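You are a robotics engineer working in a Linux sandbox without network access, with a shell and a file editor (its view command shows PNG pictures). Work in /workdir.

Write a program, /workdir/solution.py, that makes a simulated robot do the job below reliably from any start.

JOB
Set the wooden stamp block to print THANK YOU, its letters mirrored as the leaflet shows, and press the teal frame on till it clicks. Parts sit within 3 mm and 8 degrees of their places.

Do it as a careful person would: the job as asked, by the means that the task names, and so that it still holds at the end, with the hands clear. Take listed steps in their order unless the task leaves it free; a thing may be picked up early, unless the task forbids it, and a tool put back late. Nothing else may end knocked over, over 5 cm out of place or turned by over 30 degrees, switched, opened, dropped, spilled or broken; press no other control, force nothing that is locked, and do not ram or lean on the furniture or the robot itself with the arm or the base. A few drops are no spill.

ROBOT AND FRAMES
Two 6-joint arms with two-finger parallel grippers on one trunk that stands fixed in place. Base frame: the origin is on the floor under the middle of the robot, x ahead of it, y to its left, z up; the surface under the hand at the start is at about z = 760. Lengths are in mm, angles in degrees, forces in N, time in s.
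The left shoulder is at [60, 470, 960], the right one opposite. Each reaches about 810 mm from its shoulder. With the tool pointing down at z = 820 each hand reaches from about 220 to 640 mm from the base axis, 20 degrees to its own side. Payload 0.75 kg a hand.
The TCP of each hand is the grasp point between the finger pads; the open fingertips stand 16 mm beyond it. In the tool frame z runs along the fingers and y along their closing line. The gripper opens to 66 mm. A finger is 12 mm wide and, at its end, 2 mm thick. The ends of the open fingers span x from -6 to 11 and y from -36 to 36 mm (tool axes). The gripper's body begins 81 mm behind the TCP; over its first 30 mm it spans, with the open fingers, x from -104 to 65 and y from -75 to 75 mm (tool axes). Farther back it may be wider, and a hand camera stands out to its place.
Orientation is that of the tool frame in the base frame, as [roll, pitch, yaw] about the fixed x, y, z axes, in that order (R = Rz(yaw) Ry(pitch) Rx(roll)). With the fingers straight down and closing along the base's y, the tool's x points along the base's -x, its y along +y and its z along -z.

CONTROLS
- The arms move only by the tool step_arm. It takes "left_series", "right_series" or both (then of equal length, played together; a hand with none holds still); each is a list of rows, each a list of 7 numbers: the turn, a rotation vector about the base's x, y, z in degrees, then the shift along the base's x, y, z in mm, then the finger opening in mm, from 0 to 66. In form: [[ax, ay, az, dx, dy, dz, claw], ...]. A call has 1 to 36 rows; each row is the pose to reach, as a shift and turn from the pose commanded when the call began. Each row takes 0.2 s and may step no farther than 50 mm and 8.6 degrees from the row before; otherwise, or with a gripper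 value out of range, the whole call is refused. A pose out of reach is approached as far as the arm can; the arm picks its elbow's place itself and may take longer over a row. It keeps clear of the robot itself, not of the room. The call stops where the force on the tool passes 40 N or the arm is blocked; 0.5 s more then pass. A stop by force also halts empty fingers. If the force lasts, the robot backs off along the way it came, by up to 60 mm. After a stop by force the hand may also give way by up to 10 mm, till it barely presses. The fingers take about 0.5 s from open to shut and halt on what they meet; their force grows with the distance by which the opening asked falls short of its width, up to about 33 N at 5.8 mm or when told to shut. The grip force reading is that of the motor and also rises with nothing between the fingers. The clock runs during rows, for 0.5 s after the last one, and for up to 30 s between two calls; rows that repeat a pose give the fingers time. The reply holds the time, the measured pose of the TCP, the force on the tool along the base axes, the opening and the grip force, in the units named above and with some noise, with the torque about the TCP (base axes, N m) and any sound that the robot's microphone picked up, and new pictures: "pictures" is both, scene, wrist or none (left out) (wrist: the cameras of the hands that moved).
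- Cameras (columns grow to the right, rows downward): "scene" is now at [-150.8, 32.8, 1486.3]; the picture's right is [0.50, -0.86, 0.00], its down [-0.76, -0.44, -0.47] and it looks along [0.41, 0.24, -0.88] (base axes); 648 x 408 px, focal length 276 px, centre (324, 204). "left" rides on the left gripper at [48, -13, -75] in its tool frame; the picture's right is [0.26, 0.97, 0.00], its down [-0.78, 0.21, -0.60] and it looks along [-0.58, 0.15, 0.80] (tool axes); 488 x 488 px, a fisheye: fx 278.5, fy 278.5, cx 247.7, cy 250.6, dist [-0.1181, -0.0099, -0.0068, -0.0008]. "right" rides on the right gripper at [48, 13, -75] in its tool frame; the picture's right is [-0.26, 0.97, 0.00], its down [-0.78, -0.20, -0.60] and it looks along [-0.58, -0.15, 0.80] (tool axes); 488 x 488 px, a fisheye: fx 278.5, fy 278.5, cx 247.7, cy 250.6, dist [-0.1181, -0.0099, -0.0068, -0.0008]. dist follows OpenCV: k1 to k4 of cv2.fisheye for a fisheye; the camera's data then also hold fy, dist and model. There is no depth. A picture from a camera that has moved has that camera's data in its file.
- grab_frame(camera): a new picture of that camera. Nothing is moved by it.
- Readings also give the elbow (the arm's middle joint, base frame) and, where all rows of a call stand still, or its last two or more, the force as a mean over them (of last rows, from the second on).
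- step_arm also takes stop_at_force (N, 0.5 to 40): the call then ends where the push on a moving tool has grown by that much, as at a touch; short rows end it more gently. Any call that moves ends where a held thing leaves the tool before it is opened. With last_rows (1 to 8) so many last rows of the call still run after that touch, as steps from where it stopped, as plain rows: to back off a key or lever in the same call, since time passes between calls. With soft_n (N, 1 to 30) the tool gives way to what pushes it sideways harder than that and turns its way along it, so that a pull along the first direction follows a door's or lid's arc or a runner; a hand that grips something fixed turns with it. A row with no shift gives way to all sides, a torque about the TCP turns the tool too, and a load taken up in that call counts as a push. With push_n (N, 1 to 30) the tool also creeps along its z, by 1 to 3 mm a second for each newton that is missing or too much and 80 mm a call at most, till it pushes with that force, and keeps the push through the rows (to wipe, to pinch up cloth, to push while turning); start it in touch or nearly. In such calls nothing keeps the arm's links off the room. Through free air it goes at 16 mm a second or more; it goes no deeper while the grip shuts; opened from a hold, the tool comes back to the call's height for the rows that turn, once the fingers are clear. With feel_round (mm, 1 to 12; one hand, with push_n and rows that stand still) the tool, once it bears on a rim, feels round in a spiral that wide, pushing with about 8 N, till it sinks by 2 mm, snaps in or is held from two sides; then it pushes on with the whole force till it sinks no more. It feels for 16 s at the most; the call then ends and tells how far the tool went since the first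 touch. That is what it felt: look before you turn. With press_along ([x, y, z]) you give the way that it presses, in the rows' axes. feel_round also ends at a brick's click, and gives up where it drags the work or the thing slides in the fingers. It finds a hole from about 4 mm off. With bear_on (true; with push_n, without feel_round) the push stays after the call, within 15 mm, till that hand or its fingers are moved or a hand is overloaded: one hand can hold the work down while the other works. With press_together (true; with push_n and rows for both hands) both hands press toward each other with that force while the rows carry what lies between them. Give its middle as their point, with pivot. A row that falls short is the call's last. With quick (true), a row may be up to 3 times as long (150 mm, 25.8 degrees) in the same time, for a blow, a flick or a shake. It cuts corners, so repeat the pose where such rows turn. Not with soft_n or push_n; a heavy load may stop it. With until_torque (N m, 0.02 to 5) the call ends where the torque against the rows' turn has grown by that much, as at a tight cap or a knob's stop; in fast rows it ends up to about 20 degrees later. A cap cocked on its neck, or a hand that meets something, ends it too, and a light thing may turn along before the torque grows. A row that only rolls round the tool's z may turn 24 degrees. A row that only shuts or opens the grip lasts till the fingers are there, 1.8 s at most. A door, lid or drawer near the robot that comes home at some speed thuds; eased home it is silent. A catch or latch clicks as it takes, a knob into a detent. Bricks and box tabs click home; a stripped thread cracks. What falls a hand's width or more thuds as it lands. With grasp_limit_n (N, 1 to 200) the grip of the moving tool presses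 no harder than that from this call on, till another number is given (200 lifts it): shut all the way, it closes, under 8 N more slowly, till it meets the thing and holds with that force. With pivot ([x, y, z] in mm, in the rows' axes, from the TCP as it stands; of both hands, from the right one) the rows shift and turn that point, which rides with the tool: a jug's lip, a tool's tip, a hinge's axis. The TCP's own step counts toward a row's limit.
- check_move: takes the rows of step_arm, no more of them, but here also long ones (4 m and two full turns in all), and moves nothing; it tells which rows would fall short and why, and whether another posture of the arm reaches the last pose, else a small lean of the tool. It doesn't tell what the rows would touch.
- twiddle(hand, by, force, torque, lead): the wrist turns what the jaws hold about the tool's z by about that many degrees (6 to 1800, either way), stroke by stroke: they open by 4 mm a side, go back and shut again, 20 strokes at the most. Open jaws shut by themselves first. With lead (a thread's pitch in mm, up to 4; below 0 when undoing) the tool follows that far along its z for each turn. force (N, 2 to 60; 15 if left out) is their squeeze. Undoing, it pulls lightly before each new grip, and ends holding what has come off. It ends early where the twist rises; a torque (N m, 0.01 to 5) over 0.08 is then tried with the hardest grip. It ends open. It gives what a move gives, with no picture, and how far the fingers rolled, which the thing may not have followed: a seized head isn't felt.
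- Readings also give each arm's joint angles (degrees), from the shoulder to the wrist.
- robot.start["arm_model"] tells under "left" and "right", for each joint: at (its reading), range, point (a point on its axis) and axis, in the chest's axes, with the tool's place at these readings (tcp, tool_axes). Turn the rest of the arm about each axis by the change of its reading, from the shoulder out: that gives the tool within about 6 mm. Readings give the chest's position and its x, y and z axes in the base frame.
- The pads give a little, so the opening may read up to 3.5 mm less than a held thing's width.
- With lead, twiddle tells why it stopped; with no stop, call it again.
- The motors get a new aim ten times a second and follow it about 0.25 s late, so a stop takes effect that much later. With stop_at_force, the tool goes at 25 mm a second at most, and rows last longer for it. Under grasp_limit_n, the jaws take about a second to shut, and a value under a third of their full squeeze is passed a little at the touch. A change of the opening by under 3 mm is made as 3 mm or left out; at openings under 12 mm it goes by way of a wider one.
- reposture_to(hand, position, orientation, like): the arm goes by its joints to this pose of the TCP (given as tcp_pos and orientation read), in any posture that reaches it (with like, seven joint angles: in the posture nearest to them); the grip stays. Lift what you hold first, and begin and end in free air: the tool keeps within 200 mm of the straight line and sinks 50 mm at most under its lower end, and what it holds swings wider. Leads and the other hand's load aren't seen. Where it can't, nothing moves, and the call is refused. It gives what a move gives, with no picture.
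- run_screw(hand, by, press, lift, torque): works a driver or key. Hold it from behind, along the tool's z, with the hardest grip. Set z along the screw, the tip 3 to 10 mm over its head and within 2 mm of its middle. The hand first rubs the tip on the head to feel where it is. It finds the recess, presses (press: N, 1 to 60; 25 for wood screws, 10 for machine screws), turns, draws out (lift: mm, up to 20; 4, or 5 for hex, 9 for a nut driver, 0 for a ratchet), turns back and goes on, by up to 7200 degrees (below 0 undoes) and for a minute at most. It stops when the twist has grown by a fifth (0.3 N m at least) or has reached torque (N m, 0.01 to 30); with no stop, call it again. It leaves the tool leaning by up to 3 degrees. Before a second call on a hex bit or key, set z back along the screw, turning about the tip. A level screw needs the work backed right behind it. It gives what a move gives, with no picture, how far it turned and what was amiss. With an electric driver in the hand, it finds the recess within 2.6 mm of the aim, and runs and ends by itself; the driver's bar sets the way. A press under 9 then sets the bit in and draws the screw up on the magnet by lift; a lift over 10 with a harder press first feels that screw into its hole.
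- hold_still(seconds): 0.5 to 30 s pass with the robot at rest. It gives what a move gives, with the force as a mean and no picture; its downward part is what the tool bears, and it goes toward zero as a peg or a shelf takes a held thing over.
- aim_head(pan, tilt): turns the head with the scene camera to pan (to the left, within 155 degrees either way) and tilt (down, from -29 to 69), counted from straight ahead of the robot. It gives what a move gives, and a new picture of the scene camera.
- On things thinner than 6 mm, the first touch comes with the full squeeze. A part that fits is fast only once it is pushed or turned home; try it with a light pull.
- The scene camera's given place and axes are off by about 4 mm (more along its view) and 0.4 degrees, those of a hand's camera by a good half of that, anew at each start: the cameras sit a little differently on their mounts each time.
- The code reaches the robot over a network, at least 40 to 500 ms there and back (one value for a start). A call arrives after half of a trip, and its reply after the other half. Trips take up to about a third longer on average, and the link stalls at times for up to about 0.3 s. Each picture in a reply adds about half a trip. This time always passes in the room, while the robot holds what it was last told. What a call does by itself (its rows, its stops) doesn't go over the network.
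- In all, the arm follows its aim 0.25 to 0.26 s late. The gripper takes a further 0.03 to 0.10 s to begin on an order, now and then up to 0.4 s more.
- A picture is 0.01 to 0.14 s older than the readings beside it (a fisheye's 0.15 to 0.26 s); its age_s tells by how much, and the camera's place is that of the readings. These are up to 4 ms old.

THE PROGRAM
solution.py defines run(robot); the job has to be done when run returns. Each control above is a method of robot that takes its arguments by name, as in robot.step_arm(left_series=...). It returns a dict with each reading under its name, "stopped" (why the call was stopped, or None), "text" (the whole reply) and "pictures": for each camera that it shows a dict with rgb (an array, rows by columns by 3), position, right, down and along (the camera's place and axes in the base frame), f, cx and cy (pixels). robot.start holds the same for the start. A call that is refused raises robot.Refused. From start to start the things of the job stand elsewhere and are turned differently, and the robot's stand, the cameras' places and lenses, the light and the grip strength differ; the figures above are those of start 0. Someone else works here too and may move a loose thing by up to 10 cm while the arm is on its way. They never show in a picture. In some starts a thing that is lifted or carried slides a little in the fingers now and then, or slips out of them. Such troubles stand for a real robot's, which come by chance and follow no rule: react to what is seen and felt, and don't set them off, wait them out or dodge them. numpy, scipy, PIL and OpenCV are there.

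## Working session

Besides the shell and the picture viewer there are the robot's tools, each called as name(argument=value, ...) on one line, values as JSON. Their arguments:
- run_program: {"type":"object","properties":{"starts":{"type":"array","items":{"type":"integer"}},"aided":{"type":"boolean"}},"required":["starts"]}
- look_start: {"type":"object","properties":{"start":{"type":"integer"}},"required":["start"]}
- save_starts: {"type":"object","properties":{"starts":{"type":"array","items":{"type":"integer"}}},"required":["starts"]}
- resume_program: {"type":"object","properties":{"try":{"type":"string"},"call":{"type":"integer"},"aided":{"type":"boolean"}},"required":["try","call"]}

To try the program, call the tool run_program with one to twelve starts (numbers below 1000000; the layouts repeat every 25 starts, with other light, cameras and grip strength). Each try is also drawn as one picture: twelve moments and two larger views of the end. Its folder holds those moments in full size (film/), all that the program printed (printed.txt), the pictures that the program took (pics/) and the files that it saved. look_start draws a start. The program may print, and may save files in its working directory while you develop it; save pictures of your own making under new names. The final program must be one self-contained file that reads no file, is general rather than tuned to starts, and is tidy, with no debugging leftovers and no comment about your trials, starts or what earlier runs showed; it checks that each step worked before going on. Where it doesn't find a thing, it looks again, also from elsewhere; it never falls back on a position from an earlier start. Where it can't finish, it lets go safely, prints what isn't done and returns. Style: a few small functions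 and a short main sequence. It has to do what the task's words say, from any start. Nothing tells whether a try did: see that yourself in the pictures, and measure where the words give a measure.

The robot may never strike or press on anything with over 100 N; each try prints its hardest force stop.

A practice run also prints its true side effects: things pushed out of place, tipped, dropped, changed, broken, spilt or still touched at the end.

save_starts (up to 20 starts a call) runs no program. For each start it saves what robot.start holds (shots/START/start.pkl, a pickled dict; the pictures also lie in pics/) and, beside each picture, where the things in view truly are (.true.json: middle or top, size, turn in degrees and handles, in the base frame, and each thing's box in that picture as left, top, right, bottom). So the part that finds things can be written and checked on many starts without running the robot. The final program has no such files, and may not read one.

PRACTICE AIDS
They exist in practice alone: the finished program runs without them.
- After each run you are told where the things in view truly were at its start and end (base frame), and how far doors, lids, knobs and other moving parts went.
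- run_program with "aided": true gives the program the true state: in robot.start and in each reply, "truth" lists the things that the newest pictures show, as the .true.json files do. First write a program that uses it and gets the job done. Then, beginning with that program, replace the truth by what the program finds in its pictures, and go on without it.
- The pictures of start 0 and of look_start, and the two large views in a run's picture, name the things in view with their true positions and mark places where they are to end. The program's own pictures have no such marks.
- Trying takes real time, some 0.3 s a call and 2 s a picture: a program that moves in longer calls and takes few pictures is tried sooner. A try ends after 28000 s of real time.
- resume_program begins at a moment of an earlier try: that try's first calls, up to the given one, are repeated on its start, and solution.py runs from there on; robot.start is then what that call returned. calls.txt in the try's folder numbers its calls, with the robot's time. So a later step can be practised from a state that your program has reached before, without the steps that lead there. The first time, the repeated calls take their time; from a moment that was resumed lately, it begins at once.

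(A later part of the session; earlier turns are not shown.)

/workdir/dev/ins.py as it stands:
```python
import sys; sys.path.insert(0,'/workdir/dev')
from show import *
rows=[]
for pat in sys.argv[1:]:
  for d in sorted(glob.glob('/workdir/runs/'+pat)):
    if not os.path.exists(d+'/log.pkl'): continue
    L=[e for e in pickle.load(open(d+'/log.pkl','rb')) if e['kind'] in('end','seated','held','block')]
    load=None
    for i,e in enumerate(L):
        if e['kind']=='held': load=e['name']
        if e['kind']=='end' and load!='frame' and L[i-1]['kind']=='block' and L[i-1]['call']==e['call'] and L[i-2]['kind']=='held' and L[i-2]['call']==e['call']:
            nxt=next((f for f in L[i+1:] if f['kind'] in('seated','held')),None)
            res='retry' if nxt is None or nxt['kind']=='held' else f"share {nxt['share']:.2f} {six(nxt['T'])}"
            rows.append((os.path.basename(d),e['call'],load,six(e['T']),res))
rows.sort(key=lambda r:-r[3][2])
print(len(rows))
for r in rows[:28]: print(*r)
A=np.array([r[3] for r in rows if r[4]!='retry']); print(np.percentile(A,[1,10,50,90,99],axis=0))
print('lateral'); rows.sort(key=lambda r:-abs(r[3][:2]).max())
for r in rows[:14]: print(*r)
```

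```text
truly, at the end (base frame, mm): wooden stamp block middle [434.0, 159.0, 772.0], turned 18.0 degrees; letter a block middle [425.0, 184.0, 790.0], turned 18.0 degrees; letter k block middle [386.0, 171.0, 790.0], turned 18.0 degrees; letter n block middle [405.0, 177.0, 790.0], turned 18.0 degrees; letter o block middle [442.0, 134.0, 790.0], turned 18.0 degrees; letter t block middle [465.0, 197.0, 790.0], turned 18.0 degrees; letter u block middle [422.0, 128.0, 790.0], turned 18.0 degrees; letter y block middle [462.0, 141.0, 790.0], turned 18.0 degrees; teal keeper frame middle [434.0, 159.0, 788.0], turned -162.0 degrees; scalloped lunch box front wall middle [363.0, -452.0, 913.0], turned to 71.9 degrees (shut 0.0, open 90.0); scalloped lunch box right front flap middle [272.0, -487.0, 899.0], turned to 82.6 degrees (shut 0.0, open 90.0); scalloped lunch box middle [365.0, -503.0, 820.0], turned -178.0 degrees; scalloped lunch box right wall middle [265.0, -529.0, 845.0], turned to 69.4 degrees (shut 0.0, open 90.0); green type tray middle [446.0, -51.0, 765.0], turned -90.0 degrees; rubber stamp middle [605.0, -395.0, 799.0], turned -82.0 degrees; ink pad middle [620.0, -515.0, 768.0], turned -86.0 degrees
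truly, parts that move: scalloped lunch box front wall turns from 0 (shut) to 90 (open) degrees: 71.9 at the start, 71.9 to 71.9 on the way, 71.9 at the end; scalloped lunch box right front flap turns from 0 (shut) to 90 (open) degrees: 82.6 at the start, 82.6 to 82.6 on the way, 82.6 at the end; scalloped lunch box right wall turns from 0 (shut) to 90 (open) degrees: 69.4 at the start, 69.4 to 69.4 on the way, 69.4 at the end; scalloped lunch box left wall turns from 0 (shut) to 90 (open) degrees: 69 at the start, 69 to 69 on the way, 69 at the end; scalloped lunch box left front flap turns from 0 (shut) to 90 (open) degrees: 82.5 at the start, 82.5 to 82.5 on the way, 82.5 at the end
Mishap: T was not where it had been.
Mishap: a place is out of the left arm's reach.
The frame has clicked home.
cpu 16

start 528: the program ran to its end; ended at 983 s after 430 calls; force stops 0; side effects: none; picture: runs/039_start528/film.png
truly, at the start (base frame, mm): wooden stamp block middle [454.0, 162.0, 772.0], turned 155.0 degrees; letter a block middle [470.0, -28.0, 776.0], turned -90.0 degrees; letter h block middle [470.0, -76.0, 776.0], turned -90.0 degrees; letter k block middle [470.0, -124.0, 776.0], turned -90.0 degrees; letter n block middle [470.0, -172.0, 776.0], turned -90.0 degrees; letter o block middle [420.0, -28.0, 776.0], turned -90.0 degrees; letter t block middle [420.0, -76.0, 776.0], turned -90.0 degrees; letter u block middle [420.0, -124.0, 776.0], turned -90.0 degrees; letter y block middle [420.0, -172.0, 776.0], turned -90.0 degrees; teal keeper frame middle [379.0, 322.0, 770.0], turned -111.0 degrees; green type tray middle [445.0, -100.0, 765.0], turned -90.0 degrees; scalloped lunch box front wall middle [363.0, -502.0,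 913.0], turned to 71.9 degrees (shut 0.0, open 90.0); scalloped lunch box right front flap middle [272.0, -537.0, 899.0], turned to 82.6 degrees (shut 0.0, open 90.0); scalloped lunch box left front flap middle [456.0, -529.0, 900.0], turned to 82.5 degrees (shut 0.0, open 90.0); lid stamp leaflet middle [752.0, 224.0, 896.0], turned -91.0 degrees; scalloped lunch box middle [365.0, -553.0, 820.0], turned -178.0 degrees
truly, at the end (base frame, mm): wooden stamp block middle [456.0, 158.0, 772.0], turned 151.0 degrees; letter a block middle [469.0, 180.0, 790.0], turned -29.0 degrees; letter h block middle [487.0, 170.0, 790.0], turned -29.0 degrees; letter k block middle [432.0, 200.0, 790.0], turned -29.0 degrees; letter n block middle [450.0, 190.0, 790.0], turned -29.0 degrees; letter o block middle [443.0, 135.0, 790.0], turned -30.0 degrees; letter t block middle [505.0, 159.0, 790.0], turned -29.0 degrees; letter u block middle [425.0, 145.0, 790.0], turned -29.0 degrees; letter y block middle [462.0, 124.0, 790.0], turned -29.0 degrees; teal keeper frame middle [456.0, 158.0, 788.0], turned -29.0 degrees; scalloped lunch box front wall middle [363.0, -502.0, 913.0], turned to 71.9 degrees (shut 0.0, open 90.0); scalloped lunch box right front flap middle [272.0, -537.0, 899.0], turned to 82.6 degrees (shut 0.0, open 90.0); green type tray middle [445.0, -100.0, 765.0], turned -90.0 degrees; scalloped lunch box middle [365.0, -553.0, 820.0], turned -178.0 degrees; scalloped lunch box right wall middle [265.0, -579.0, 845.0], turned to 69.4 degrees (shut 0.0, open 90.0); scalloped lunch box left wall middle [468.0, -571.0, 845.0], turned to 69.0 degrees (shut 0.0, open 90.0)
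truly, parts that move: scalloped lunch box front wall turns from 0 (shut) to 90 (open) degrees: 71.9 at the start, 71.9 to 71.9 on the way, 71.9 at the end; scalloped lunch box right front flap turns from 0 (shut) to 90 (open) degrees: 82.6 at the start, 82.6 to 82.6 on the way, 82.6 at the end; scalloped lunch box left front flap turns from 0 (shut) to 90 (open) degrees: 82.5 at the start, 82.5 to 82.5 on the way, 82.5 at the end; scalloped lunch box right wall turns from 0 (shut) to 90 (open) degrees: 69.4 at the start, 69.4 to 69.4 on the way, 69.4 at the end; scalloped lunch box left wall turns from 0 (shut) to 90 (open) degrees: 69 at the start, 69 to 69 on the way, 69 at the end
The frame has clicked home.
cpu 13

start 529: the program ran to its end; ended at 923 s after 444 calls; force stops 0; side effects: none; picture: runs/039_start529/film.png
truly, at the start (base frame, mm): wooden stamp block middle [498.0, 174.0, 772.0], turned 35.0 degrees; letter a block middle [471.0, 21.0, 776.0], turned -94.0 degrees; letter h block middle [468.0, -27.0, 776.0], turned -94.0 degrees; letter k block middle [465.0, -75.0, 776.0], turned -94.0 degrees; letter n block middle [462.0, -123.0, 776.0], turned -94.0 degrees; letter o block middle [421.0, 24.0, 776.0], turned -94.0 degrees; letter t block middle [418.0, -24.0, 776.0], turned -94.0 degrees; letter u block middle [415.0, -72.0, 776.0], turned -94.0 degrees; letter y block middle [412.0, -120.0, 776.0], turned -94.0 degrees; teal keeper frame middle [471.0, 368.0, 773.0], turned -64.0 degrees; scalloped lunch box front wall middle [363.0, -452.0, 913.0], turned to 71.9 degrees (shut 0.0, open 90.0); green type tray middle [441.0, -50.0, 765.0], turned -94.0 degrees; scalloped lunch box left front flap middle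 [456.0, -479.0, 900.0], turned to 82.5 degrees (shut 0.0, open 90.0); scalloped lunch box right front flap middle [272.0, -487.0, 899.0], turned to 82.6 degrees (shut 0.0, open 90.0); scalloped lunch box middle [365.0, -503.0, 820.0], turned -178.0 degrees; rubber stamp middle [605.0, -395.0, 799.0], turned -82.0 degrees
truly, at the end (base frame, mm): wooden stamp block middle [507.0, 169.0, 772.0], turned 34.0 degrees; letter a block middle [492.0, 191.0, 790.0], turned 34.0 degrees; letter h block middle [509.0, 202.0, 790.0], turned 34.0 degrees; letter k block middle [457.0, 167.0, 790.0], turned 34.0 degrees; letter n block middle [474.0, 179.0, 790.0], turned 34.0 degrees; letter o block middle [521.0, 148.0, 790.0], turned 34.0 degrees; letter t block middle [527.0, 214.0, 790.0], turned 34.0 degrees; letter u block middle [503.0, 136.0, 790.0], turned 34.0 degrees; letter y block middle [538.0, 159.0, 790.0], turned 34.0 degrees; teal keeper frame middle [507.0, 169.0, 788.0], turned 34.0 degrees; scalloped lunch box front wall middle [363.0, -452.0, 913.0], turned to 71.9 degrees (shut 0.0, open 90.0); scalloped lunch box right front flap middle [272.0, -487.0, 899.0], turned to 82.6 degrees (shut 0.0, open 90.0); scalloped lunch box left front flap middle [456.0, -479.0, 900.0], turned to 82.5 degrees (shut 0.0, open 90.0); scalloped lunch box middle [365.0, -503.0, 820.0], turned -178.0 degrees; scalloped lunch box right wall middle [265.0, -529.0, 845.0], turned to 69.4 degrees (shut 0.0, open 90.0); scalloped lunch box left wall middle [468.0, -521.0, 845.0], turned to 69.0 degrees (shut 0.0, open 90.0)
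truly, parts that move: scalloped lunch box front wall turns from 0 (shut) to 90 (open) degrees: 71.9 at the start, 71.9 to 71.9 on the way, 71.9 at the end; scalloped lunch box left front flap turns from 0 (shut) to 90 (open) degrees: 82.5 at the start, 82.5 to 82.5 on the way, 82.5 at the end; scalloped lunch box right front flap turns from 0 (shut) to 90 (open) degrees: 82.6 at the start, 82.6 to 82.6 on the way, 82.6 at the end; scalloped lunch box right wall turns from 0 (shut) to 90 (open) degrees: 69.4 at the start, 69.4 to 69.4 on the way, 69.4 at the end; scalloped lunch box left wall turns from 0 (shut) to 90 (open) degrees: 69 at the start, 69 to 69 on the way, 69 at the end
Mishap: Y was not where it had been.
The frame has clicked home.
cpu 16

start 530: the program ran to its end; ended at 772 s after 397 calls; force stops 0; side effects: none; picture: runs/039_start530/film.png
truly, at the start (base frame, mm): wooden stamp block middle [408.0, 168.0, 772.0], turned 65.0 degrees; letter a block middle [470.0, 22.0, 776.0], turned -90.0 degrees; letter h block middle [470.0, -26.0, 776.0], turned -90.0 degrees; letter k block middle [470.0, -74.0, 776.0], turned -90.0 degrees; letter n block middle [470.0, -122.0, 776.0], turned -90.0 degrees; letter o block middle [420.0, 22.0, 776.0], turned -90.0 degrees; letter t block middle [420.0, -26.0, 776.0], turned -90.0 degrees; letter u block middle [420.0, -74.0, 776.0], turned -90.0 degrees; letter y block middle [420.0, -122.0, 776.0], turned -90.0 degrees; teal keeper frame middle [464.0, 351.0, 772.0], turned 86.0 degrees; green type tray middle [445.0, -50.0, 765.0], turned -90.0 degrees; scalloped lunch box front wall middle [363.0, -452.0, 913.0], turned to 71.9 degrees (shut 0.0, open 90.0); scalloped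 lunch box right front flap middle [272.0, -487.0, 899.0], turned to 82.6 degrees (shut 0.0, open 90.0); scalloped lunch box left front flap middle [456.0, -479.0, 900.0], turned to 82.5 degrees (shut 0.0, open 90.0); scalloped lunch box middle [365.0, -503.0, 820.0], turned -178.0 degrees; rubber stamp middle [605.0, -395.0, 799.0], turned -82.0 degrees
truly, at the end (base frame, mm): wooden stamp block middle [410.0, 170.0, 772.0], turned 67.0 degrees; letter a block middle [433.0, 160.0, 790.0], turned -113.0 degrees; letter h block middle [425.0, 141.0, 790.0], turned -113.0 degrees; letter k block middle [450.0, 198.0, 790.0], turned -113.0 degrees; letter n block middle [442.0, 179.0, 790.0], turned -113.0 degrees; letter o block middle [386.0, 180.0, 790.0], turned -113.0 degrees; letter t block middle [417.0, 121.0, 790.0], turned -113.0 degrees; letter u block middle [394.0, 200.0, 790.0], turned -113.0 degrees; letter y block middle [378.0, 161.0, 790.0], turned -113.0 degrees; teal keeper frame middle [410.0, 170.0, 788.0], turned 67.0 degrees; scalloped lunch box front wall middle [363.0, -452.0, 913.0], turned to 71.9 degrees (shut 0.0, open 90.0); scalloped lunch box right front flap middle [272.0, -487.0, 899.0], turned to 82.6 degrees (shut 0.0, open 90.0); scalloped lunch box middle [365.0, -503.0, 820.0], turned -178.0 degrees; scalloped lunch box right wall middle [265.0, -529.0, 845.0], turned to 69.4 degrees (shut 0.0, open 90.0); scalloped lunch box left wall middle [468.0, -521.0, 845.0], turned to 69.0 degrees (shut 0.0, open 90.0); green type tray middle [445.0, -50.0, 765.0], turned -90.0 degrees
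truly, parts that move: scalloped lunch box front wall turns from 0 (shut) to 90 (open) degrees: 71.9 at the start, 71.9 to 71.9 on the way, 71.9 at the end; scalloped lunch box right front flap turns from 0 (shut) to 90 (open) degrees: 82.6 at the start, 82.6 to 82.6 on the way, 82.6 at the end; scalloped lunch box left front flap turns from 0 (shut) to 90 (open) degrees: 82.5 at the start, 82.5 to 82.5 on the way, 82.5 at the end; scalloped lunch box right wall turns from 0 (shut) to 90 (open) degrees: 69.4 at the start, 69.4 to 69.4 on the way, 69.4 at the end; scalloped lunch box left wall turns from 0 (shut) to 90 (open) degrees: 69 at the start, 69 to 69 on the way, 69 at the end
The frame has clicked home.
cpu 14

start 531: the program ran to its end; ended at 848 s after 429 calls; force stops 0; side effects: none; picture: runs/039_start531/film.png
truly, at the start (base frame, mm): wooden stamp block middle [395.0, 145.0, 772.0], turned -11.0 degrees; letter a block middle [470.0, 22.0, 776.0], turned -90.0 degrees; letter h block middle [470.0, -26.0, 776.0], turned -90.0 degrees; letter k block middle [470.0, -74.0, 776.0], turned -90.0 degrees; letter n block middle [470.0, -122.0, 776.0], turned -90.0 degrees; letter o block middle [420.0, 22.0, 776.0], turned -90.0 degrees; letter t block middle [420.0, -26.0, 776.0], turned -90.0 degrees; letter u block middle [420.0, -74.0, 776.0], turned -90.0 degrees; letter y block middle [420.0, -122.0, 776.0], turned -90.0 degrees; teal keeper frame middle [492.0, 437.0, 773.0], turned 45.0 degrees; green type tray middle [445.0, -50.0, 765.0], turned -90.0 degrees; scalloped lunch box front wall middle [363.0, -452.0, 913.0], turned to 71.9 degrees (shut 0.0, open 90.0); scalloped lunch box right front flap middle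 [272.0, -487.0, 899.0], turned to 82.6 degrees (shut 0.0, open 90.0); scalloped lunch box left front flap middle [456.0, -479.0, 900.0], turned to 82.5 degrees (shut 0.0, open 90.0); lid stamp leaflet middle [791.0, 275.0, 896.0], turned -87.0 degrees; scalloped lunch box middle [365.0, -503.0, 820.0], turned -178.0 degrees
truly, at the end (base frame, mm): wooden stamp block middle [385.0, 142.0, 772.0], turned -12.0 degrees; letter a block middle [390.0, 168.0, 790.0], turned -13.0 degrees; letter h block middle [411.0, 163.0, 790.0], turned -13.0 degrees; letter k block middle [349.0, 177.0, 790.0], turned -13.0 degrees; letter n block middle [370.0, 172.0, 790.0], turned -13.0 degrees; letter o block middle [379.0, 117.0, 790.0], turned -12.0 degrees; letter t block middle [431.0, 158.0, 790.0], turned -13.0 degrees; letter u block middle [359.0, 121.0, 790.0], turned -12.0 degrees; letter y block middle [400.0, 112.0, 790.0], turned -13.0 degrees; teal keeper frame middle [385.0, 142.0, 788.0], turned -12.0 degrees; scalloped lunch box front wall middle [363.0, -452.0, 913.0], turned to 71.9 degrees (shut 0.0, open 90.0); scalloped lunch box right front flap middle [272.0, -487.0, 899.0], turned to 82.6 degrees (shut 0.0, open 90.0); scalloped lunch box middle [365.0, -503.0, 820.0], turned -178.0 degrees; scalloped lunch box right wall middle [265.0, -529.0, 845.0], turned to 69.4 degrees (shut 0.0, open 90.0); scalloped lunch box left wall middle [468.0, -521.0, 845.0], turned to 69.0 degrees (shut 0.0, open 90.0); green type tray middle [445.0, -50.0, 765.0], turned -90.0 degrees
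truly, parts that move: scalloped lunch box front wall turns from 0 (shut) to 90 (open) degrees: 71.9 at the start, 71.9 to 71.9 on the way, 71.9 at the end; scalloped lunch box right front flap turns from 0 (shut) to 90 (open) degrees: 82.6 at the start, 82.6 to 82.6 on the way, 82.6 at the end; scalloped lunch box left front flap turns from 0 (shut) to 90 (open) degrees: 82.5 at the start, 82.5 to 82.5 on the way, 82.5 at the end; scalloped lunch box right wall turns from 0 (shut) to 90 (open) degrees: 69.4 at the start, 69.4 to 69.4 on the way, 69.4 at the end; scalloped lunch box left wall turns from 0 (shut) to 90 (open) degrees: 69 at the start, 69 to 69 on the way, 69 at the end
The frame has clicked home.
cpu 16

start 532: the program ran to its end; ended at 970 s after 522 calls; force stops 0; side effects: none; picture: runs/039_start532/film.png
truly, at the start (base frame, mm): wooden stamp block middle [408.0, 178.0, 772.0], turned 134.0 degrees; letter a block middle [470.0, 17.0, 776.0], turned -91.0 degrees; letter h block middle [469.0, -31.0, 776.0], turned -91.0 degrees; letter k block middle [468.0, -79.0, 776.0], turned -91.0 degrees; letter n block middle [466.0, -127.0, 776.0], turned -91.0 degrees; letter o block middle [420.0, 18.0, 776.0], turned -91.0 degrees; letter t block middle [419.0, -30.0, 776.0], turned -91.0 degrees; letter u block middle [418.0, -78.0, 776.0], turned -91.0 degrees; letter y block middle [416.0, -126.0, 776.0], turned -91.0 degrees; teal keeper frame middle [472.0, 395.0, 773.0], turned -170.0 degrees; green type tray middle [443.0, -54.0, 765.0], turned -91.0 degrees; scalloped lunch box front wall middle [363.0, -452.0, 913.0], turned to 71.9 degrees (shut 0.0, open 90.0); scalloped lunch box right front flap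 middle [272.0, -487.0, 899.0], turned to 82.6 degrees (shut 0.0, open 90.0); scalloped lunch box left front flap middle [456.0, -479.0, 900.0], turned to 82.5 degrees (shut 0.0, open 90.0); scalloped lunch box middle [365.0, -503.0, 820.0], turned -178.0 degrees; rubber stamp middle [605.0, -395.0, 799.0], turned -82.0 degrees
truly, at the end (base frame, mm): wooden stamp block middle [402.0, 166.0, 772.0], turned 132.0 degrees; letter a block middle [421.0, 183.0, 790.0], turned -48.0 degrees; letter h block middle [435.0, 168.0, 790.0], turned -48.0 degrees; letter k block middle [392.0, 214.0, 790.0], turned -48.0 degrees; letter n block middle [406.0, 199.0, 790.0], turned -48.0 degrees; letter o block middle [382.0, 149.0, 790.0], turned -48.0 degrees; letter t block middle [449.0, 152.0, 790.0], turned -48.0 degrees; letter u block middle [368.0, 164.0, 790.0], turned -48.0 degrees; letter y block middle [396.0, 133.0, 790.0], turned -48.0 degrees; teal keeper frame middle [402.0, 166.0, 788.0], turned 132.0 degrees; scalloped lunch box front wall middle [363.0, -452.0, 913.0], turned to 71.9 degrees (shut 0.0, open 90.0); scalloped lunch box right front flap middle [272.0, -487.0, 899.0], turned to 82.6 degrees (shut 0.0, open 90.0); scalloped lunch box left front flap middle [456.0, -479.0, 900.0], turned to 82.5 degrees (shut 0.0, open 90.0); scalloped lunch box middle [365.0, -503.0, 820.0], turned -178.0 degrees; scalloped lunch box right wall middle [265.0, -529.0, 845.0], turned to 69.4 degrees (shut 0.0, open 90.0); scalloped lunch box left wall middle [468.0, -521.0, 845.0], turned to 69.0 degrees (shut 0.0, open 90.0)
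truly, parts that move: scalloped lunch box front wall turns from 0 (shut) to 90 (open) degrees: 71.9 at the start, 71.9 to 71.9 on the way, 71.9 at the end; scalloped lunch box right front flap turns from 0 (shut) to 90 (open) degrees: 82.6 at the start, 82.6 to 82.6 on the way, 82.6 at the end; scalloped lunch box left front flap turns from 0 (shut) to 90 (open) degrees: 82.5 at the start, 82.5 to 82.5 on the way, 82.5 at the end; scalloped lunch box right wall turns from 0 (shut) to 90 (open) degrees: 69.4 at the start, 69.4 to 69.4 on the way, 69.4 at the end; scalloped lunch box left wall turns from 0 (shut) to 90 (open) degrees: 69 at the start, 69 to 69 on the way, 69 at the end
Mishap: the letter A is nowhere to be seen.
The frame has clicked home.
cpu 21

start 533: the program ran to its end; ended at 882 s after 437 calls; force stops 0; side effects: none; picture: runs/039_start533/film.png
truly, at the start (base frame, mm): wooden stamp block middle [399.0, 169.0, 772.0], turned 145.0 degrees; letter a block middle [470.0, 22.0, 776.0], turned -90.0 degrees; letter h block middle [470.0, -26.0, 776.0], turned -90.0 degrees; letter k block middle [470.0, -74.0, 776.0], turned -90.0 degrees; letter n block middle [470.0, -122.0, 776.0], turned -90.0 degrees; letter o block middle [420.0, 22.0, 776.0], turned -90.0 degrees; letter t block middle [420.0, -26.0, 776.0], turned -90.0 degrees; letter u block middle [420.0, -74.0, 776.0], turned -90.0 degrees; letter y block middle [420.0, -122.0, 776.0], turned -90.0 degrees; teal keeper frame middle [470.0, 415.0, 773.0], turned -55.0 degrees; green type tray middle [445.0, -50.0, 765.0], turned -90.0 degrees; scalloped lunch box front wall middle [363.0, -452.0, 913.0], turned to 71.9 degrees (shut 0.0, open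 90.0); scalloped lunch box right front flap middle [272.0, -487.0, 899.0], turned to 82.6 degrees (shut 0.0, open 90.0)
truly, at the end (base frame, mm): wooden stamp block middle [400.0, 162.0, 772.0], turned 147.0 degrees; letter a block middle [414.0, 183.0, 790.0], turned -33.0 degrees; letter h block middle [431.0, 172.0, 790.0], turned -33.0 degrees; letter k block middle [379.0, 206.0, 790.0], turned -33.0 degrees; letter n block middle [396.0, 195.0, 790.0], turned -33.0 degrees; letter o block middle [386.0, 140.0, 790.0], turned -33.0 degrees; letter t block middle [449.0, 160.0, 790.0], turned -32.0 degrees; letter u block middle [368.0, 151.0, 790.0], turned -33.0 degrees; letter y block middle [403.0, 128.0, 790.0], turned -33.0 degrees; teal keeper frame middle [400.0, 162.0, 788.0], turned -33.0 degrees; scalloped lunch box front wall middle [363.0, -452.0, 913.0], turned to 71.9 degrees (shut 0.0, open 90.0); scalloped lunch box right front flap middle [272.0, -487.0, 899.0], turned to 82.6 degrees (shut 0.0, open 90.0); scalloped lunch box middle [365.0, -503.0, 820.0], turned -178.0 degrees; scalloped lunch box right wall middle [265.0, -529.0, 845.0], turned to 69.4 degrees (shut 0.0, open 90.0); green type tray middle [445.0, -50.0, 765.0], turned -90.0 degrees; rubber stamp middle [605.0, -395.0, 799.0], turned -82.0 degrees
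truly, parts that move: scalloped lunch box front wall turns from 0 (shut) to 90 (open) degrees: 71.9 at the start, 71.9 to 71.9 on the way, 71.9 at the end; scalloped lunch box right front flap turns from 0 (shut) to 90 (open) degrees: 82.6 at the start, 82.6 to 82.6 on the way, 82.6 at the end; scalloped lunch box right wall turns from 0 (shut) to 90 (open) degrees: 69.4 at the start, 69.4 to 69.4 on the way, 69.4 at the end; scalloped lunch box left front flap turns from 0 (shut) to 90 (open) degrees: 82.5 at the start, 82.5 to 82.5 on the way, 82.5 at the end; scalloped lunch box left wall turns from 0 (shut) to 90 (open) degrees: 69 at the start, 69 to 69 on the way, 69 at the end; order box left back flap turns from 0 (shut) to 90 (open) degrees: 89.6 at the start, 89.6 to 89.6 on the way, 89.6 at the end; order box back wall turns from 0 (shut) to 90 (open) degrees: 90.7 at the start, 90.7 to 90.7 on the way, 90.7 at the end; scalloped lunch box back wall turns from 0 (shut) to 90 (open) degrees: 57.3 at the start, 57.3 to 57.3 on the way, 57.3 at the end
The frame has clicked home.
cpu 15

start 534: the program ran to its end; ended at 1019 s after 484 calls; force stops 0; side effects: none; picture: runs/039_start534/film.png
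truly, at the start (base frame, mm): wooden stamp block middle [475.0, 196.0, 772.0], turned -139.0 degrees; letter a block middle [473.0, 19.0, 776.0], turned -97.0 degrees; letter h block middle [468.0, -28.0, 776.0], turned -97.0 degrees; letter k block middle [462.0, -76.0, 776.0], turned -97.0 degrees; letter n block middle [457.0, -124.0, 776.0], turned -97.0 degrees; letter o block middle [423.0, 25.0, 776.0], turned -97.0 degrees; letter t block middle [418.0, -23.0, 776.0], turned -97.0 degrees; letter u block middle [412.0, -70.0, 776.0], turned -97.0 degrees; letter y block middle [407.0, -118.0, 776.0], turned -97.0 degrees; teal keeper frame middle [382.0, 397.0, 770.0], turned 97.0 degrees; green type tray middle [440.0, -49.0, 765.0], turned -97.0 degrees; scalloped lunch box front wall middle [363.0, -452.0, 913.0], turned to 71.9 degrees (shut 0.0, open 90.0); scalloped lunch box right front flap middle [272.0, -487.0, 899.0], turned to 82.6 degrees (shut 0.0, open 90.0); scalloped lunch box left front flap middle [456.0, -479.0, 900.0], turned to 82.5 degrees (shut 0.0, open 90.0); scalloped lunch box middle [365.0, -503.0, 820.0], turned -178.0 degrees; rubber stamp middle [605.0, -395.0, 799.0], turned -82.0 degrees
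truly, at the end (base frame, mm): wooden stamp block middle [460.0, 198.0, 772.0], turned -136.0 degrees; letter a block middle [442.0, 217.0, 790.0], turned 44.0 degrees; letter k block middle [412.0, 188.0, 790.0], turned 44.0 degrees; letter n block middle [427.0, 202.0, 790.0], turned 44.0 degrees; letter o block middle [478.0, 179.0, 790.0], turned 44.0 degrees; letter t block middle [472.0, 246.0, 790.0], turned 44.0 degrees; letter u block middle [463.0, 165.0, 790.0], turned 44.0 degrees; letter y block middle [493.0, 194.0, 790.0], turned 44.0 degrees; teal keeper frame middle [460.0, 198.0, 788.0], turned -136.0 degrees; scalloped lunch box front wall middle [363.0, -452.0, 913.0], turned to 71.9 degrees (shut 0.0, open 90.0); scalloped lunch box right front flap middle [272.0, -487.0, 899.0], turned to 82.6 degrees (shut 0.0, open 90.0); scalloped lunch box middle [365.0, -503.0, 820.0], turned -178.0 degrees; scalloped lunch box right wall middle [265.0, -529.0, 845.0], turned to 69.4 degrees (shut 0.0, open 90.0); scalloped lunch box left wall middle [468.0, -521.0, 845.0], turned to 69.0 degrees (shut 0.0, open 90.0); green type tray middle [440.0, -49.0, 765.0], turned -97.0 degrees; rubber stamp middle [605.0, -395.0, 799.0], turned -82.0 degrees
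truly, parts that move: scalloped lunch box front wall turns from 0 (shut) to 90 (open) degrees: 71.9 at the start, 71.9 to 71.9 on the way, 71.9 at the end; scalloped lunch box right front flap turns from 0 (shut) to 90 (open) degrees: 82.6 at the start, 82.6 to 82.6 on the way, 82.6 at the end; scalloped lunch box left front flap turns from 0 (shut) to 90 (open) degrees: 82.5 at the start, 82.5 to 82.5 on the way, 82.5 at the end; scalloped lunch box right wall turns from 0 (shut) to 90 (open) degrees: 69.4 at the start, 69.4 to 69.4 on the way, 69.4 at the end; scalloped lunch box left wall turns from 0 (shut) to 90 (open) degrees: 69 at the start, 69 to 69 on the way, 69 at the end
Mishap: T was not where it had been.
Mishap: a place is out of the left arm's reach.
The frame has clicked home.
cpu 16

start 535: the program ran to its end; ended at 1073 s after 471 calls; force stops 1, the hardest at 50 N; side effects: none; picture: runs/039_start535/film.png
truly, at the start (base frame, mm): wooden stamp block middle [442.0, 141.0, 772.0], turned 21.0 degrees; letter a block middle [470.0, 22.0, 776.0], turned -90.0 degrees; letter h block middle [470.0, -26.0, 776.0], turned -90.0 degrees; letter k block middle [470.0, -74.0, 776.0], turned -90.0 degrees; letter n block middle [470.0, -122.0, 776.0], turned -90.0 degrees; letter o block middle [420.0, 22.0, 776.0], turned -90.0 degrees; letter t block middle [420.0, -26.0, 776.0], turned -90.0 degrees; letter u block middle [420.0, -74.0, 776.0], turned -90.0 degrees; letter y block middle [420.0, -122.0, 776.0], turned -90.0 degrees; teal keeper frame middle [383.0, 368.0, 770.0], turned -120.0 degrees; green type tray middle [445.0, -50.0, 765.0], turned -90.0 degrees; scalloped lunch box front wall middle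 [363.0, -452.0, 913.0], turned to 71.9 degrees (shut 0.0, open 90.0); scalloped lunch box left front flap middle [456.0, -479.0, 900.0], turned to 82.5 degrees (shut 0.0, open 90.0); scalloped lunch box right front flap middle [272.0, -487.0, 899.0], turned to 82.6 degrees (shut 0.0, open 90.0); rubber stamp middle [605.0, -395.0, 799.0], turned -82.0 degrees; scalloped lunch box middle [365.0, -503.0, 820.0], turned -178.0 degrees
truly, at the end (base frame, mm): wooden stamp block middle [425.0, 149.0, 772.0], turned 19.0 degrees; letter a block middle [416.0, 173.0, 790.0], turned 19.0 degrees; letter h block middle [436.0, 180.0, 790.0], turned 19.0 degrees; letter k block middle [377.0, 160.0, 790.0], turned 19.0 degrees; letter n block middle [397.0, 166.0, 790.0], turned 19.0 degrees; letter o block middle [433.0, 124.0, 790.0], turned 19.0 degrees; letter t block middle [456.0, 187.0, 790.0], turned 19.0 degrees; letter u block middle [414.0, 118.0, 790.0], turned 19.0 degrees; letter y block middle [453.0, 131.0, 790.0], turned 19.0 degrees; teal keeper frame middle [425.0, 149.0, 788.0], turned 19.0 degrees; scalloped lunch box front wall middle [363.0, -452.0, 913.0], turned to 71.9 degrees (shut 0.0, open 90.0); scalloped lunch box right front flap middle [272.0, -487.0, 899.0], turned to 82.6 degrees (shut 0.0, open 90.0); scalloped lunch box left front flap middle [456.0, -479.0, 900.0], turned to 82.5 degrees (shut 0.0, open 90.0); scalloped lunch box middle [365.0, -503.0, 820.0], turned -178.0 degrees; scalloped lunch box right wall middle [265.0, -529.0, 845.0], turned to 69.4 degrees (shut 0.0, open 90.0); scalloped lunch box left wall middle [468.0, -521.0, 845.0], turned to 69.0 degrees (shut 0.0, open 90.0)
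truly, parts that move: scalloped lunch box front wall turns from 0 (shut) to 90 (open) degrees: 71.9 at the start, 71.9 to 71.9 on the way, 71.9 at the end; scalloped lunch box left front flap turns from 0 (shut) to 90 (open) degrees: 82.5 at the start, 82.5 to 82.5 on the way, 82.5 at the end; scalloped lunch box right front flap turns from 0 (shut) to 90 (open) degrees: 82.6 at the start, 82.6 to 82.6 on the way, 82.6 at the end; scalloped lunch box right wall turns from 0 (shut) to 90 (open) degrees: 69.4 at the start, 69.4 to 69.4 on the way, 69.4 at the end; scalloped lunch box left wall turns from 0 (shut) to 90 (open) degrees: 69 at the start, 69 to 69 on the way, 69 at the end
Mishap: the left arm was stopped: stopped in row 9 (left hand): the force on the tool passed its limit at 50 N (the readings are from after the stop); the commanded pose is now the measured one.
Mishap: U was not where it had been.
The frame has clicked home.
cpu 16
```

```bash
cd /workdir; for r in 527 534 532 535; do echo == $r; c=$(python3 dev/show.py 039_start$r trouble | grep -v "not where" | head -1 | cut -d' ' -f1); python3 dev/show.py 039_start$r cocked,trouble,seated,end,held,block,letter,follow,frame $((c-12)) $((c+8)) | cut -c1-175 | tail -32; done; python3 dev/ins.py '039_*' | head -16
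```

```text
== 527
121 right 12 miss [  0.3   0.7  -0.1] dq [ 21.9  -0.7   0.8  -0.1  -0.8  21.9]
122 letter name=Y score=0.93 share=0.81 T=[416.4 -107.8 762.9   2.5   0.9 -88.5]
122 letter name=N score=0.93 share=0.69 T=[466.4 -105.5 763.0   2.3  -4.4  91.7]
122 letter name=U score=0.96 share=0.7 T=[419.1 -60.8 762.5   2.7  -3.6 -88.0]
122 letter name=K score=0.91 share=0.66 T=[466.7 -58.3 763.4   1.2   1.8 -90.5]
122 letter name=A score=0.9 share=0.71 T=[471.4  41.6 763.5   3.9  -0.1 -89.8]
123 right 19 miss [  3.9   1.4   8.4] dq [-26.8 -28.9  47.6   0.4 -17.8 -27.5]
124 left 34 miss [ -4.1   5.0  -9.1] dq [ 11.3  54.5 -79.4   4.7  21.5 -91.0]
125 left 2 miss [ -2.4   2.7  -4.2] dq [ -0.4   2.5  -6.6   1.2   4.8  -0.3]
126 left 1 miss [ -1.0   1.9  -2.5] dq [ -0.2   1.6  -3.9   0.5   2.8   0.0]
128 letter name=A score=0.95 share=0.86 T=[468.2  22.9 764.5  -0.9   0.1 -97.6]
129 left 5 miss [ -1.8   3.2  -2.2] dq [  1.0   8.2 -11.5   1.0   4.3  -6.6]
130 left 1 miss [ -1.7   2.5  -0.8] dq [  0.0   2.0  -4.4   0.1   2.6   0.2]
131 left 1 miss [ -2.4   1.6  -0.8] dq [  0.0   1.5  -3.2   0.1   1.7   0.2]
132 left 1 miss [ -2.2   0.9  -0.4] dq [ -0.1   1.4  -3.0   0.1   1.6   0.2]
133 letter name=A score=0.94 share=0.86 T=[470.7  21.8 764.2   0.4   0.1 -97.2]
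133 trouble text=a place is out of the left arm's reach
134 left 4 miss [  8.3  -7.2  36.0] dq [ -1.8  -5.3   5.8   4.9  -3.9  -2.3]
135 left 3 miss [ -0.6   0.1  -8.1] dq [  0.1   1.9   2.9  -0.2  -1.3   0.9]
136 left 1 miss [  2.2  -4.5  18.4] dq [ -0.0  -1.1   0.7  -0.1  -0.2   0.4]
137 left 2 miss [ -0.6  -0.1 -10.8] dq [ -0.2   1.5   0.4   0.2  -0.1  -0.3]
139 letter name=A score=0.96 share=0.84 T=[471.7  22.1 763.9   0.7  -0.8 -97.2]
140 left 3 miss [  3.7  -4.2  11.4] dq [  0.0  -0.3   3.7  -0.1  -4.5  -0.8]
141 left 3 miss [  1.7  -3.0   7.6] dq [  0.0  -0.2   2.5  -0.2  -1.5  -0.1]
== 534
126 left 2 miss [ -2.4   1.5  -1.6] dq [  0.0  -0.4  -0.7  -0.0  -0.6   0.0]
127 block share=0.76 T=[470.4 198.8 784.4   0.5  -0.4  48.9]
127 seated name=H T=[ -0.3  -0.1  -0.3  -0.0   0.1   0.2] share=0.84
129 left 65 miss [ -0.9   6.6  -8.3] dq [ 19.7  24.8 -46.9  -4.6  16.9 -208.0]
130 left 3 miss [ -1.3   4.1  -4.9] dq [  0.8   3.6  -8.6  -1.0   6.9   0.4]
131 left 2 miss [ -1.9   2.4  -2.5] dq [  0.5   2.5  -5.8  -0.8   4.5   0.4]
133 letter name=A score=0.97 share=0.77 T=[474.7  20.8 769.1  -1.1   0.6 -91.5]
134 left 4 miss [ -2.5   6.0  -2.5] dq [ -0.2   8.1 -12.2   0.5   4.8  -0.5]
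135 left 2 miss [ -4.0   3.3  -1.1] dq [  0.2   2.8  -6.1  -0.0   3.3  -0.4]
136 left 1 miss [ -2.4   3.5  -0.3] dq [ -0.1   2.5  -5.2  -0.0   2.7  -0.4]
137 left 1 miss [ -3.7   2.2  -0.3] dq [  0.1   2.4  -4.8  -0.1   2.7  -0.2]
138 letter name=A score=0.96 share=0.74 T=[473.7  20.3 767.5  -1.5   1.5 -91.7]
138 trouble text=a place is out of the left arm's reach
139 left 3 miss [  9.6 -11.0  61.5] dq [  1.4  -4.4   4.3  -4.1  -2.9   2.1]
140 left 4 miss [ -0.9   1.2 -18.6] dq [ -0.0   3.7   3.8   0.1  -2.1  -0.5]
141 left 2 miss [  5.6  -5.7  28.0] dq [ -0.1  -2.6   1.7   0.2  -0.6  -0.2]
142 left 2 miss [ -1.3   1.4 -17.5] dq [  0.1   1.5   2.2  -0.0  -1.2  -0.0]
144 letter name=A score=0.99 share=0.81 T=[474.5  19.9 767.7  -0.8   0.3 -91.3]
145 left 2 miss [  5.4  -5.2  17.7] dq [ -0.1  -0.6   3.1   0.1  -4.0   0.7]
146 left 4 miss [ -0.9   1.3 -15.4] dq [  0.1   0.2   2.8  -0.0  -1.6   0.3]
== 532
125 letter name=Y score=0.95 share=0.67 T=[415.4 -129.3 764.8   1.1   2.2 -95.6]
125 letter name=U score=0.96 share=0.79 T=[422.0 -80.7 763.7   0.4   2.6 -96.2]
126 right 12 miss [  1.5   2.3   4.5] dq [-18.4 -13.8  22.7  -0.4  -7.6 -18.7]
127 left 15 miss [ -0.6  -2.0  -4.3] dq [ 20.5  20.9 -32.8   0.2  12.7  21.1]
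128 letter name=Y score=0.79 share=0.44 T=[472.8  25.6 764.4  -1.7  -1.4 -40.8]
129 left 15 miss [ -1.1  -1.1   4.6] dq [-21.0 -20.7  33.2  -1.1 -12.5 -20.6]
130 right 9 miss [ -1.3  -0.6  -3.3] dq [ -6.6  24.0 -38.6  -0.7  15.3  -5.5]
131 letter name=N score=0.9 share=0.54 T=[479.3 -112.2 765.4   5.3   2.9 -97.0]
131 letter name=Y score=0.84 share=0.67 T=[425.9 -109.2 764.7   1.0  -0.0 -91.1]
132 right 10 miss [  2.2   1.1   4.5] dq [ 11.6 -24.0  35.7   0.7 -12.7  10.5]
134 right 4 miss [  0.6   0.2   1.8] dq [ -5.2   0.5   3.7   0.0  -3.4  -5.4]
135 left 10 miss [ -2.2   4.7  -2.4] dq [ -3.2  27.9 -44.8  -0.1  17.3  -3.5]
136 trouble text=the letter A is nowhere to be seen
137 left 10 miss [  3.0  -2.2   3.8] dq [  3.3 -26.5  43.3   0.1 -16.9   3.2]
138 right 13 miss [ -1.6  -0.2  -8.1] dq [ 14.0  29.2 -48.1  -0.2  18.3  15.0]
139 letter name=N score=0.95 share=0.7 T=[463.0 -127.3 766.0  -1.3  -3.6  83.8]
139 letter name=Y score=0.94 share=0.83 T=[414.1 -123.6 763.2   1.8   0.5 -97.1]
139 letter name=K score=0.94 share=0.72 T=[469.5 -79.4 765.1   5.1  -1.1 -100.0]
139 letter name=U score=0.96 share=0.82 T=[417.3 -75.6 767.5   1.3   0.4 -97.0]
139 letter name=O score=0.93 share=0.83 T=[427.6  23.8 765.5   1.0  -0.3  83.7]
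140 right 1 miss [ -1.6   0.1  -4.4] dq [ -0.2  -0.6  -0.6  -0.1   0.7   0.1]
141 letter name=N score=0.95 share=0.7 T=[463.4 -127.7 765.3   2.7  -0.7 -94.6]
141 letter name=Y score=0.94 share=0.83 T=[413.7 -123.6 763.7   1.1   1.4 -95.7]
141 letter name=K score=0.93 share=0.65 T=[468.7 -79.4 765.1   1.9   1.9 -94.8]
141 letter name=U score=0.95 share=0.8 T=[417.5 -75.6 767.6   1.3   0.2 -96.9]
141 letter name=O score=0.95 share=0.82 T=[427.1  23.5 766.7   1.6   0.4  82.4]
142 right 5 miss [ -1.6  -1.3  -5.7] dq [ -8.8  -0.2  -0.6  -0.4   0.6  -8.8]
143 letter name=N score=0.94 share=0.76 T=[468.2 -123.4 767.6   0.1  -2.3  84.9]
143 letter name=Y score=0.94 share=0.74 T=[417.8 -119.2 769.2   1.6   1.4 -94.1]
143 letter name=K score=0.95 share=0.76 T=[473.4 -73.1 765.8   1.9   2.5 -95.4]
143 letter name=U score=0.95 share=0.76 T=[422.2 -69.2 766.2   0.7   2.5 -94.2]
144 right 12 miss [ -0.2   0.9   0.4] dq [ 21.7  -1.3   1.1   0.5  -1.7  21.4]
== 535
134 left 1 miss [ -2.3   2.3  -0.9] dq [  0.0   1.5  -3.1  -0.4   1.6  -0.4]
135 letter name=A score=0.95 share=0.76 T=[473.1  28.3 767.0  -0.4   2.4 -88.6]
136 left 3 miss [ -2.1   3.6   0.2] dq [  0.0   4.7  -6.2  -0.1   2.6  -0.5]
137 left 1 miss [ -2.1   2.4  -0.1] dq [  0.0   2.0  -4.0   0.2   2.1  -0.2]
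138 left 1 miss [ -2.9   2.8   0.8] dq [ -0.0   1.9  -3.8   0.0   2.1   0.1]
139 left 1 miss [ -2.6   2.3  -1.3] dq [ -0.0   1.6  -3.1   0.0   1.2   0.1]
141 left 6 miss [  3.6  -6.0  61.6] dq [ -0.0  -2.4  -4.8   0.0   7.2  -0.3]
142 left 13 miss [ 16.4 -37.4  40.6] dq [ 15.5 -10.4  31.0  -0.7 -14.1  15.9]
143 left 4 miss [ 10.3 -21.0  17.6] dq [ -0.3  -4.6  16.5   0.2  -8.2  -0.0]
144 left 2 miss [  5.6 -12.0   7.9] dq [ -0.1  -3.1   9.3   0.3  -4.7  -0.3]
145 left 1 miss [  2.9  -7.0   4.8] dq [ -0.1  -1.9   5.0   0.2  -2.5  -0.2]
146 trouble text=the left arm was stopped: stopped in row 9 (left hand): the force on the tool passed its limit at 50 N (the readings are from after the stop); the commanded p
147 left 4 miss [  5.1 -10.4  32.7] dq [ -0.0  -6.7   0.9   0.4   4.0  -0.2]
148 left 3 miss [ -4.8   6.5 -34.7] dq [ -0.0   2.7   1.4   0.0  -0.4  -0.2]
149 left 3 miss [  1.5  -4.0  21.0] dq [ -0.1  -3.7  -0.1  -0.1   0.5   0.1]
150 left 2 miss [ -2.2   5.6 -21.4] dq [ -0.0   2.2   0.0  -0.0  -0.1   0.2]
151 left 4 miss [ -1.7   2.2  -8.0] dq [  0.1   2.0   2.2  -0.2  -6.7   0.4]
152 left 1 miss [  2.1  -6.6  18.6] dq [ -0.1  -1.0   0.2   0.1  -0.2  -0.2]
153 left 3 miss [  0.1   2.6  -8.0] dq [ -0.1   2.1  -0.4   0.1   0.7  -0.2]
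154 left 1 miss [  0.2  -2.4   9.9] dq [  0.2  -0.7  -0.3  -0.1   0.5   0.4]
96
039_start444 162 A [ -3.3  -0.1   1.2   0.7   5.2   1.0] share 0.80 [ -0.1  -0.2  -0.1   0.1  -0.1  -0.5]
039_start530 150 A [  0.8   0.9   1.0   2.3  -0.5   0.6] share 0.77 [  0.7  -0.1   0.2   0.2   0.3  -0.7]
039_start529 339 O [  0.4  -0.9   0.8  -2.6  -2.3   1.1] share 0.86 [ -0.2   0.0   0.0  -0.0  -0.2   0.1]
039_start525 159 A [  0.8   0.2   0.5   2.2  -0.1  -0.1] share 0.75 [  0.4  -0.2   0.1   0.1   0.0  -0.1]
039_start529 46 T [  1.8   0.1   0.5   0.3  -5.3  -0.5] share 0.81 [ -0.1  -0.1  -0.1  -0.0  -0.1   0.0]
039_start533 167 A [  0.9  -0.3   0.5   0.1  -2.9   0.7] share 0.83 [  0.0  -0.2   0.0   0.2  -0.1   0.3]
039_start535 363 O [  0.7   0.0   0.5  -1.0  -2.9   0.0] share 0.84 [ -0.2   0.2  -0.0  -0.1  -0.1   0.0]
039_start526 339 O [  0.9  -0.3   0.4   0.6  -1.9   0.6] share 0.82 [  0.2  -0.1   0.1   0.1   0.1   0.1]
039_start530 314 O [  0.6  -0.0   0.4   0.9  -0.5  -0.7] share 0.83 [  0.1  -0.1   0.1   0.2   0.0   0.0]
039_start535 333 Y [  0.4   0.4   0.3  -0.9  -2.5   0.8] share 0.77 [ -0.1   0.2  -0.1  -0.3  -0.0   0.5]
039_start527 326 Y [  2.6   0.3   0.3  -1.4  -7.5   0.3] share 0.83 [  0.1  -0.1   0.0   0.0   0.1   0.3]
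039_start531 292 Y [  2.3   0.4   0.2   0.6  -6.4   0.3] share 0.83 [  0.0  -0.1  -0.1  -0.0   0.0   0.5]
039_start531 341 O [  0.8  -0.2   0.1   0.1  -2.1   0.9] share 0.84 [ -0.0  -0.1   0.1   0.1  -0.1   0.1]
039_start529 312 Y [  2.5  -0.7   0.1  -1.4  -6.3  -0.3] share 0.79 [  0.0  -0.1  -0.1  -0.1   0.0   0.5]
039_start532 47 T [  2.5   0.4   0.1   1.5  -4.7   0.6] share 0.84 [  0.3  -0.2  -0.0   0.1   0.2   0.1]
```

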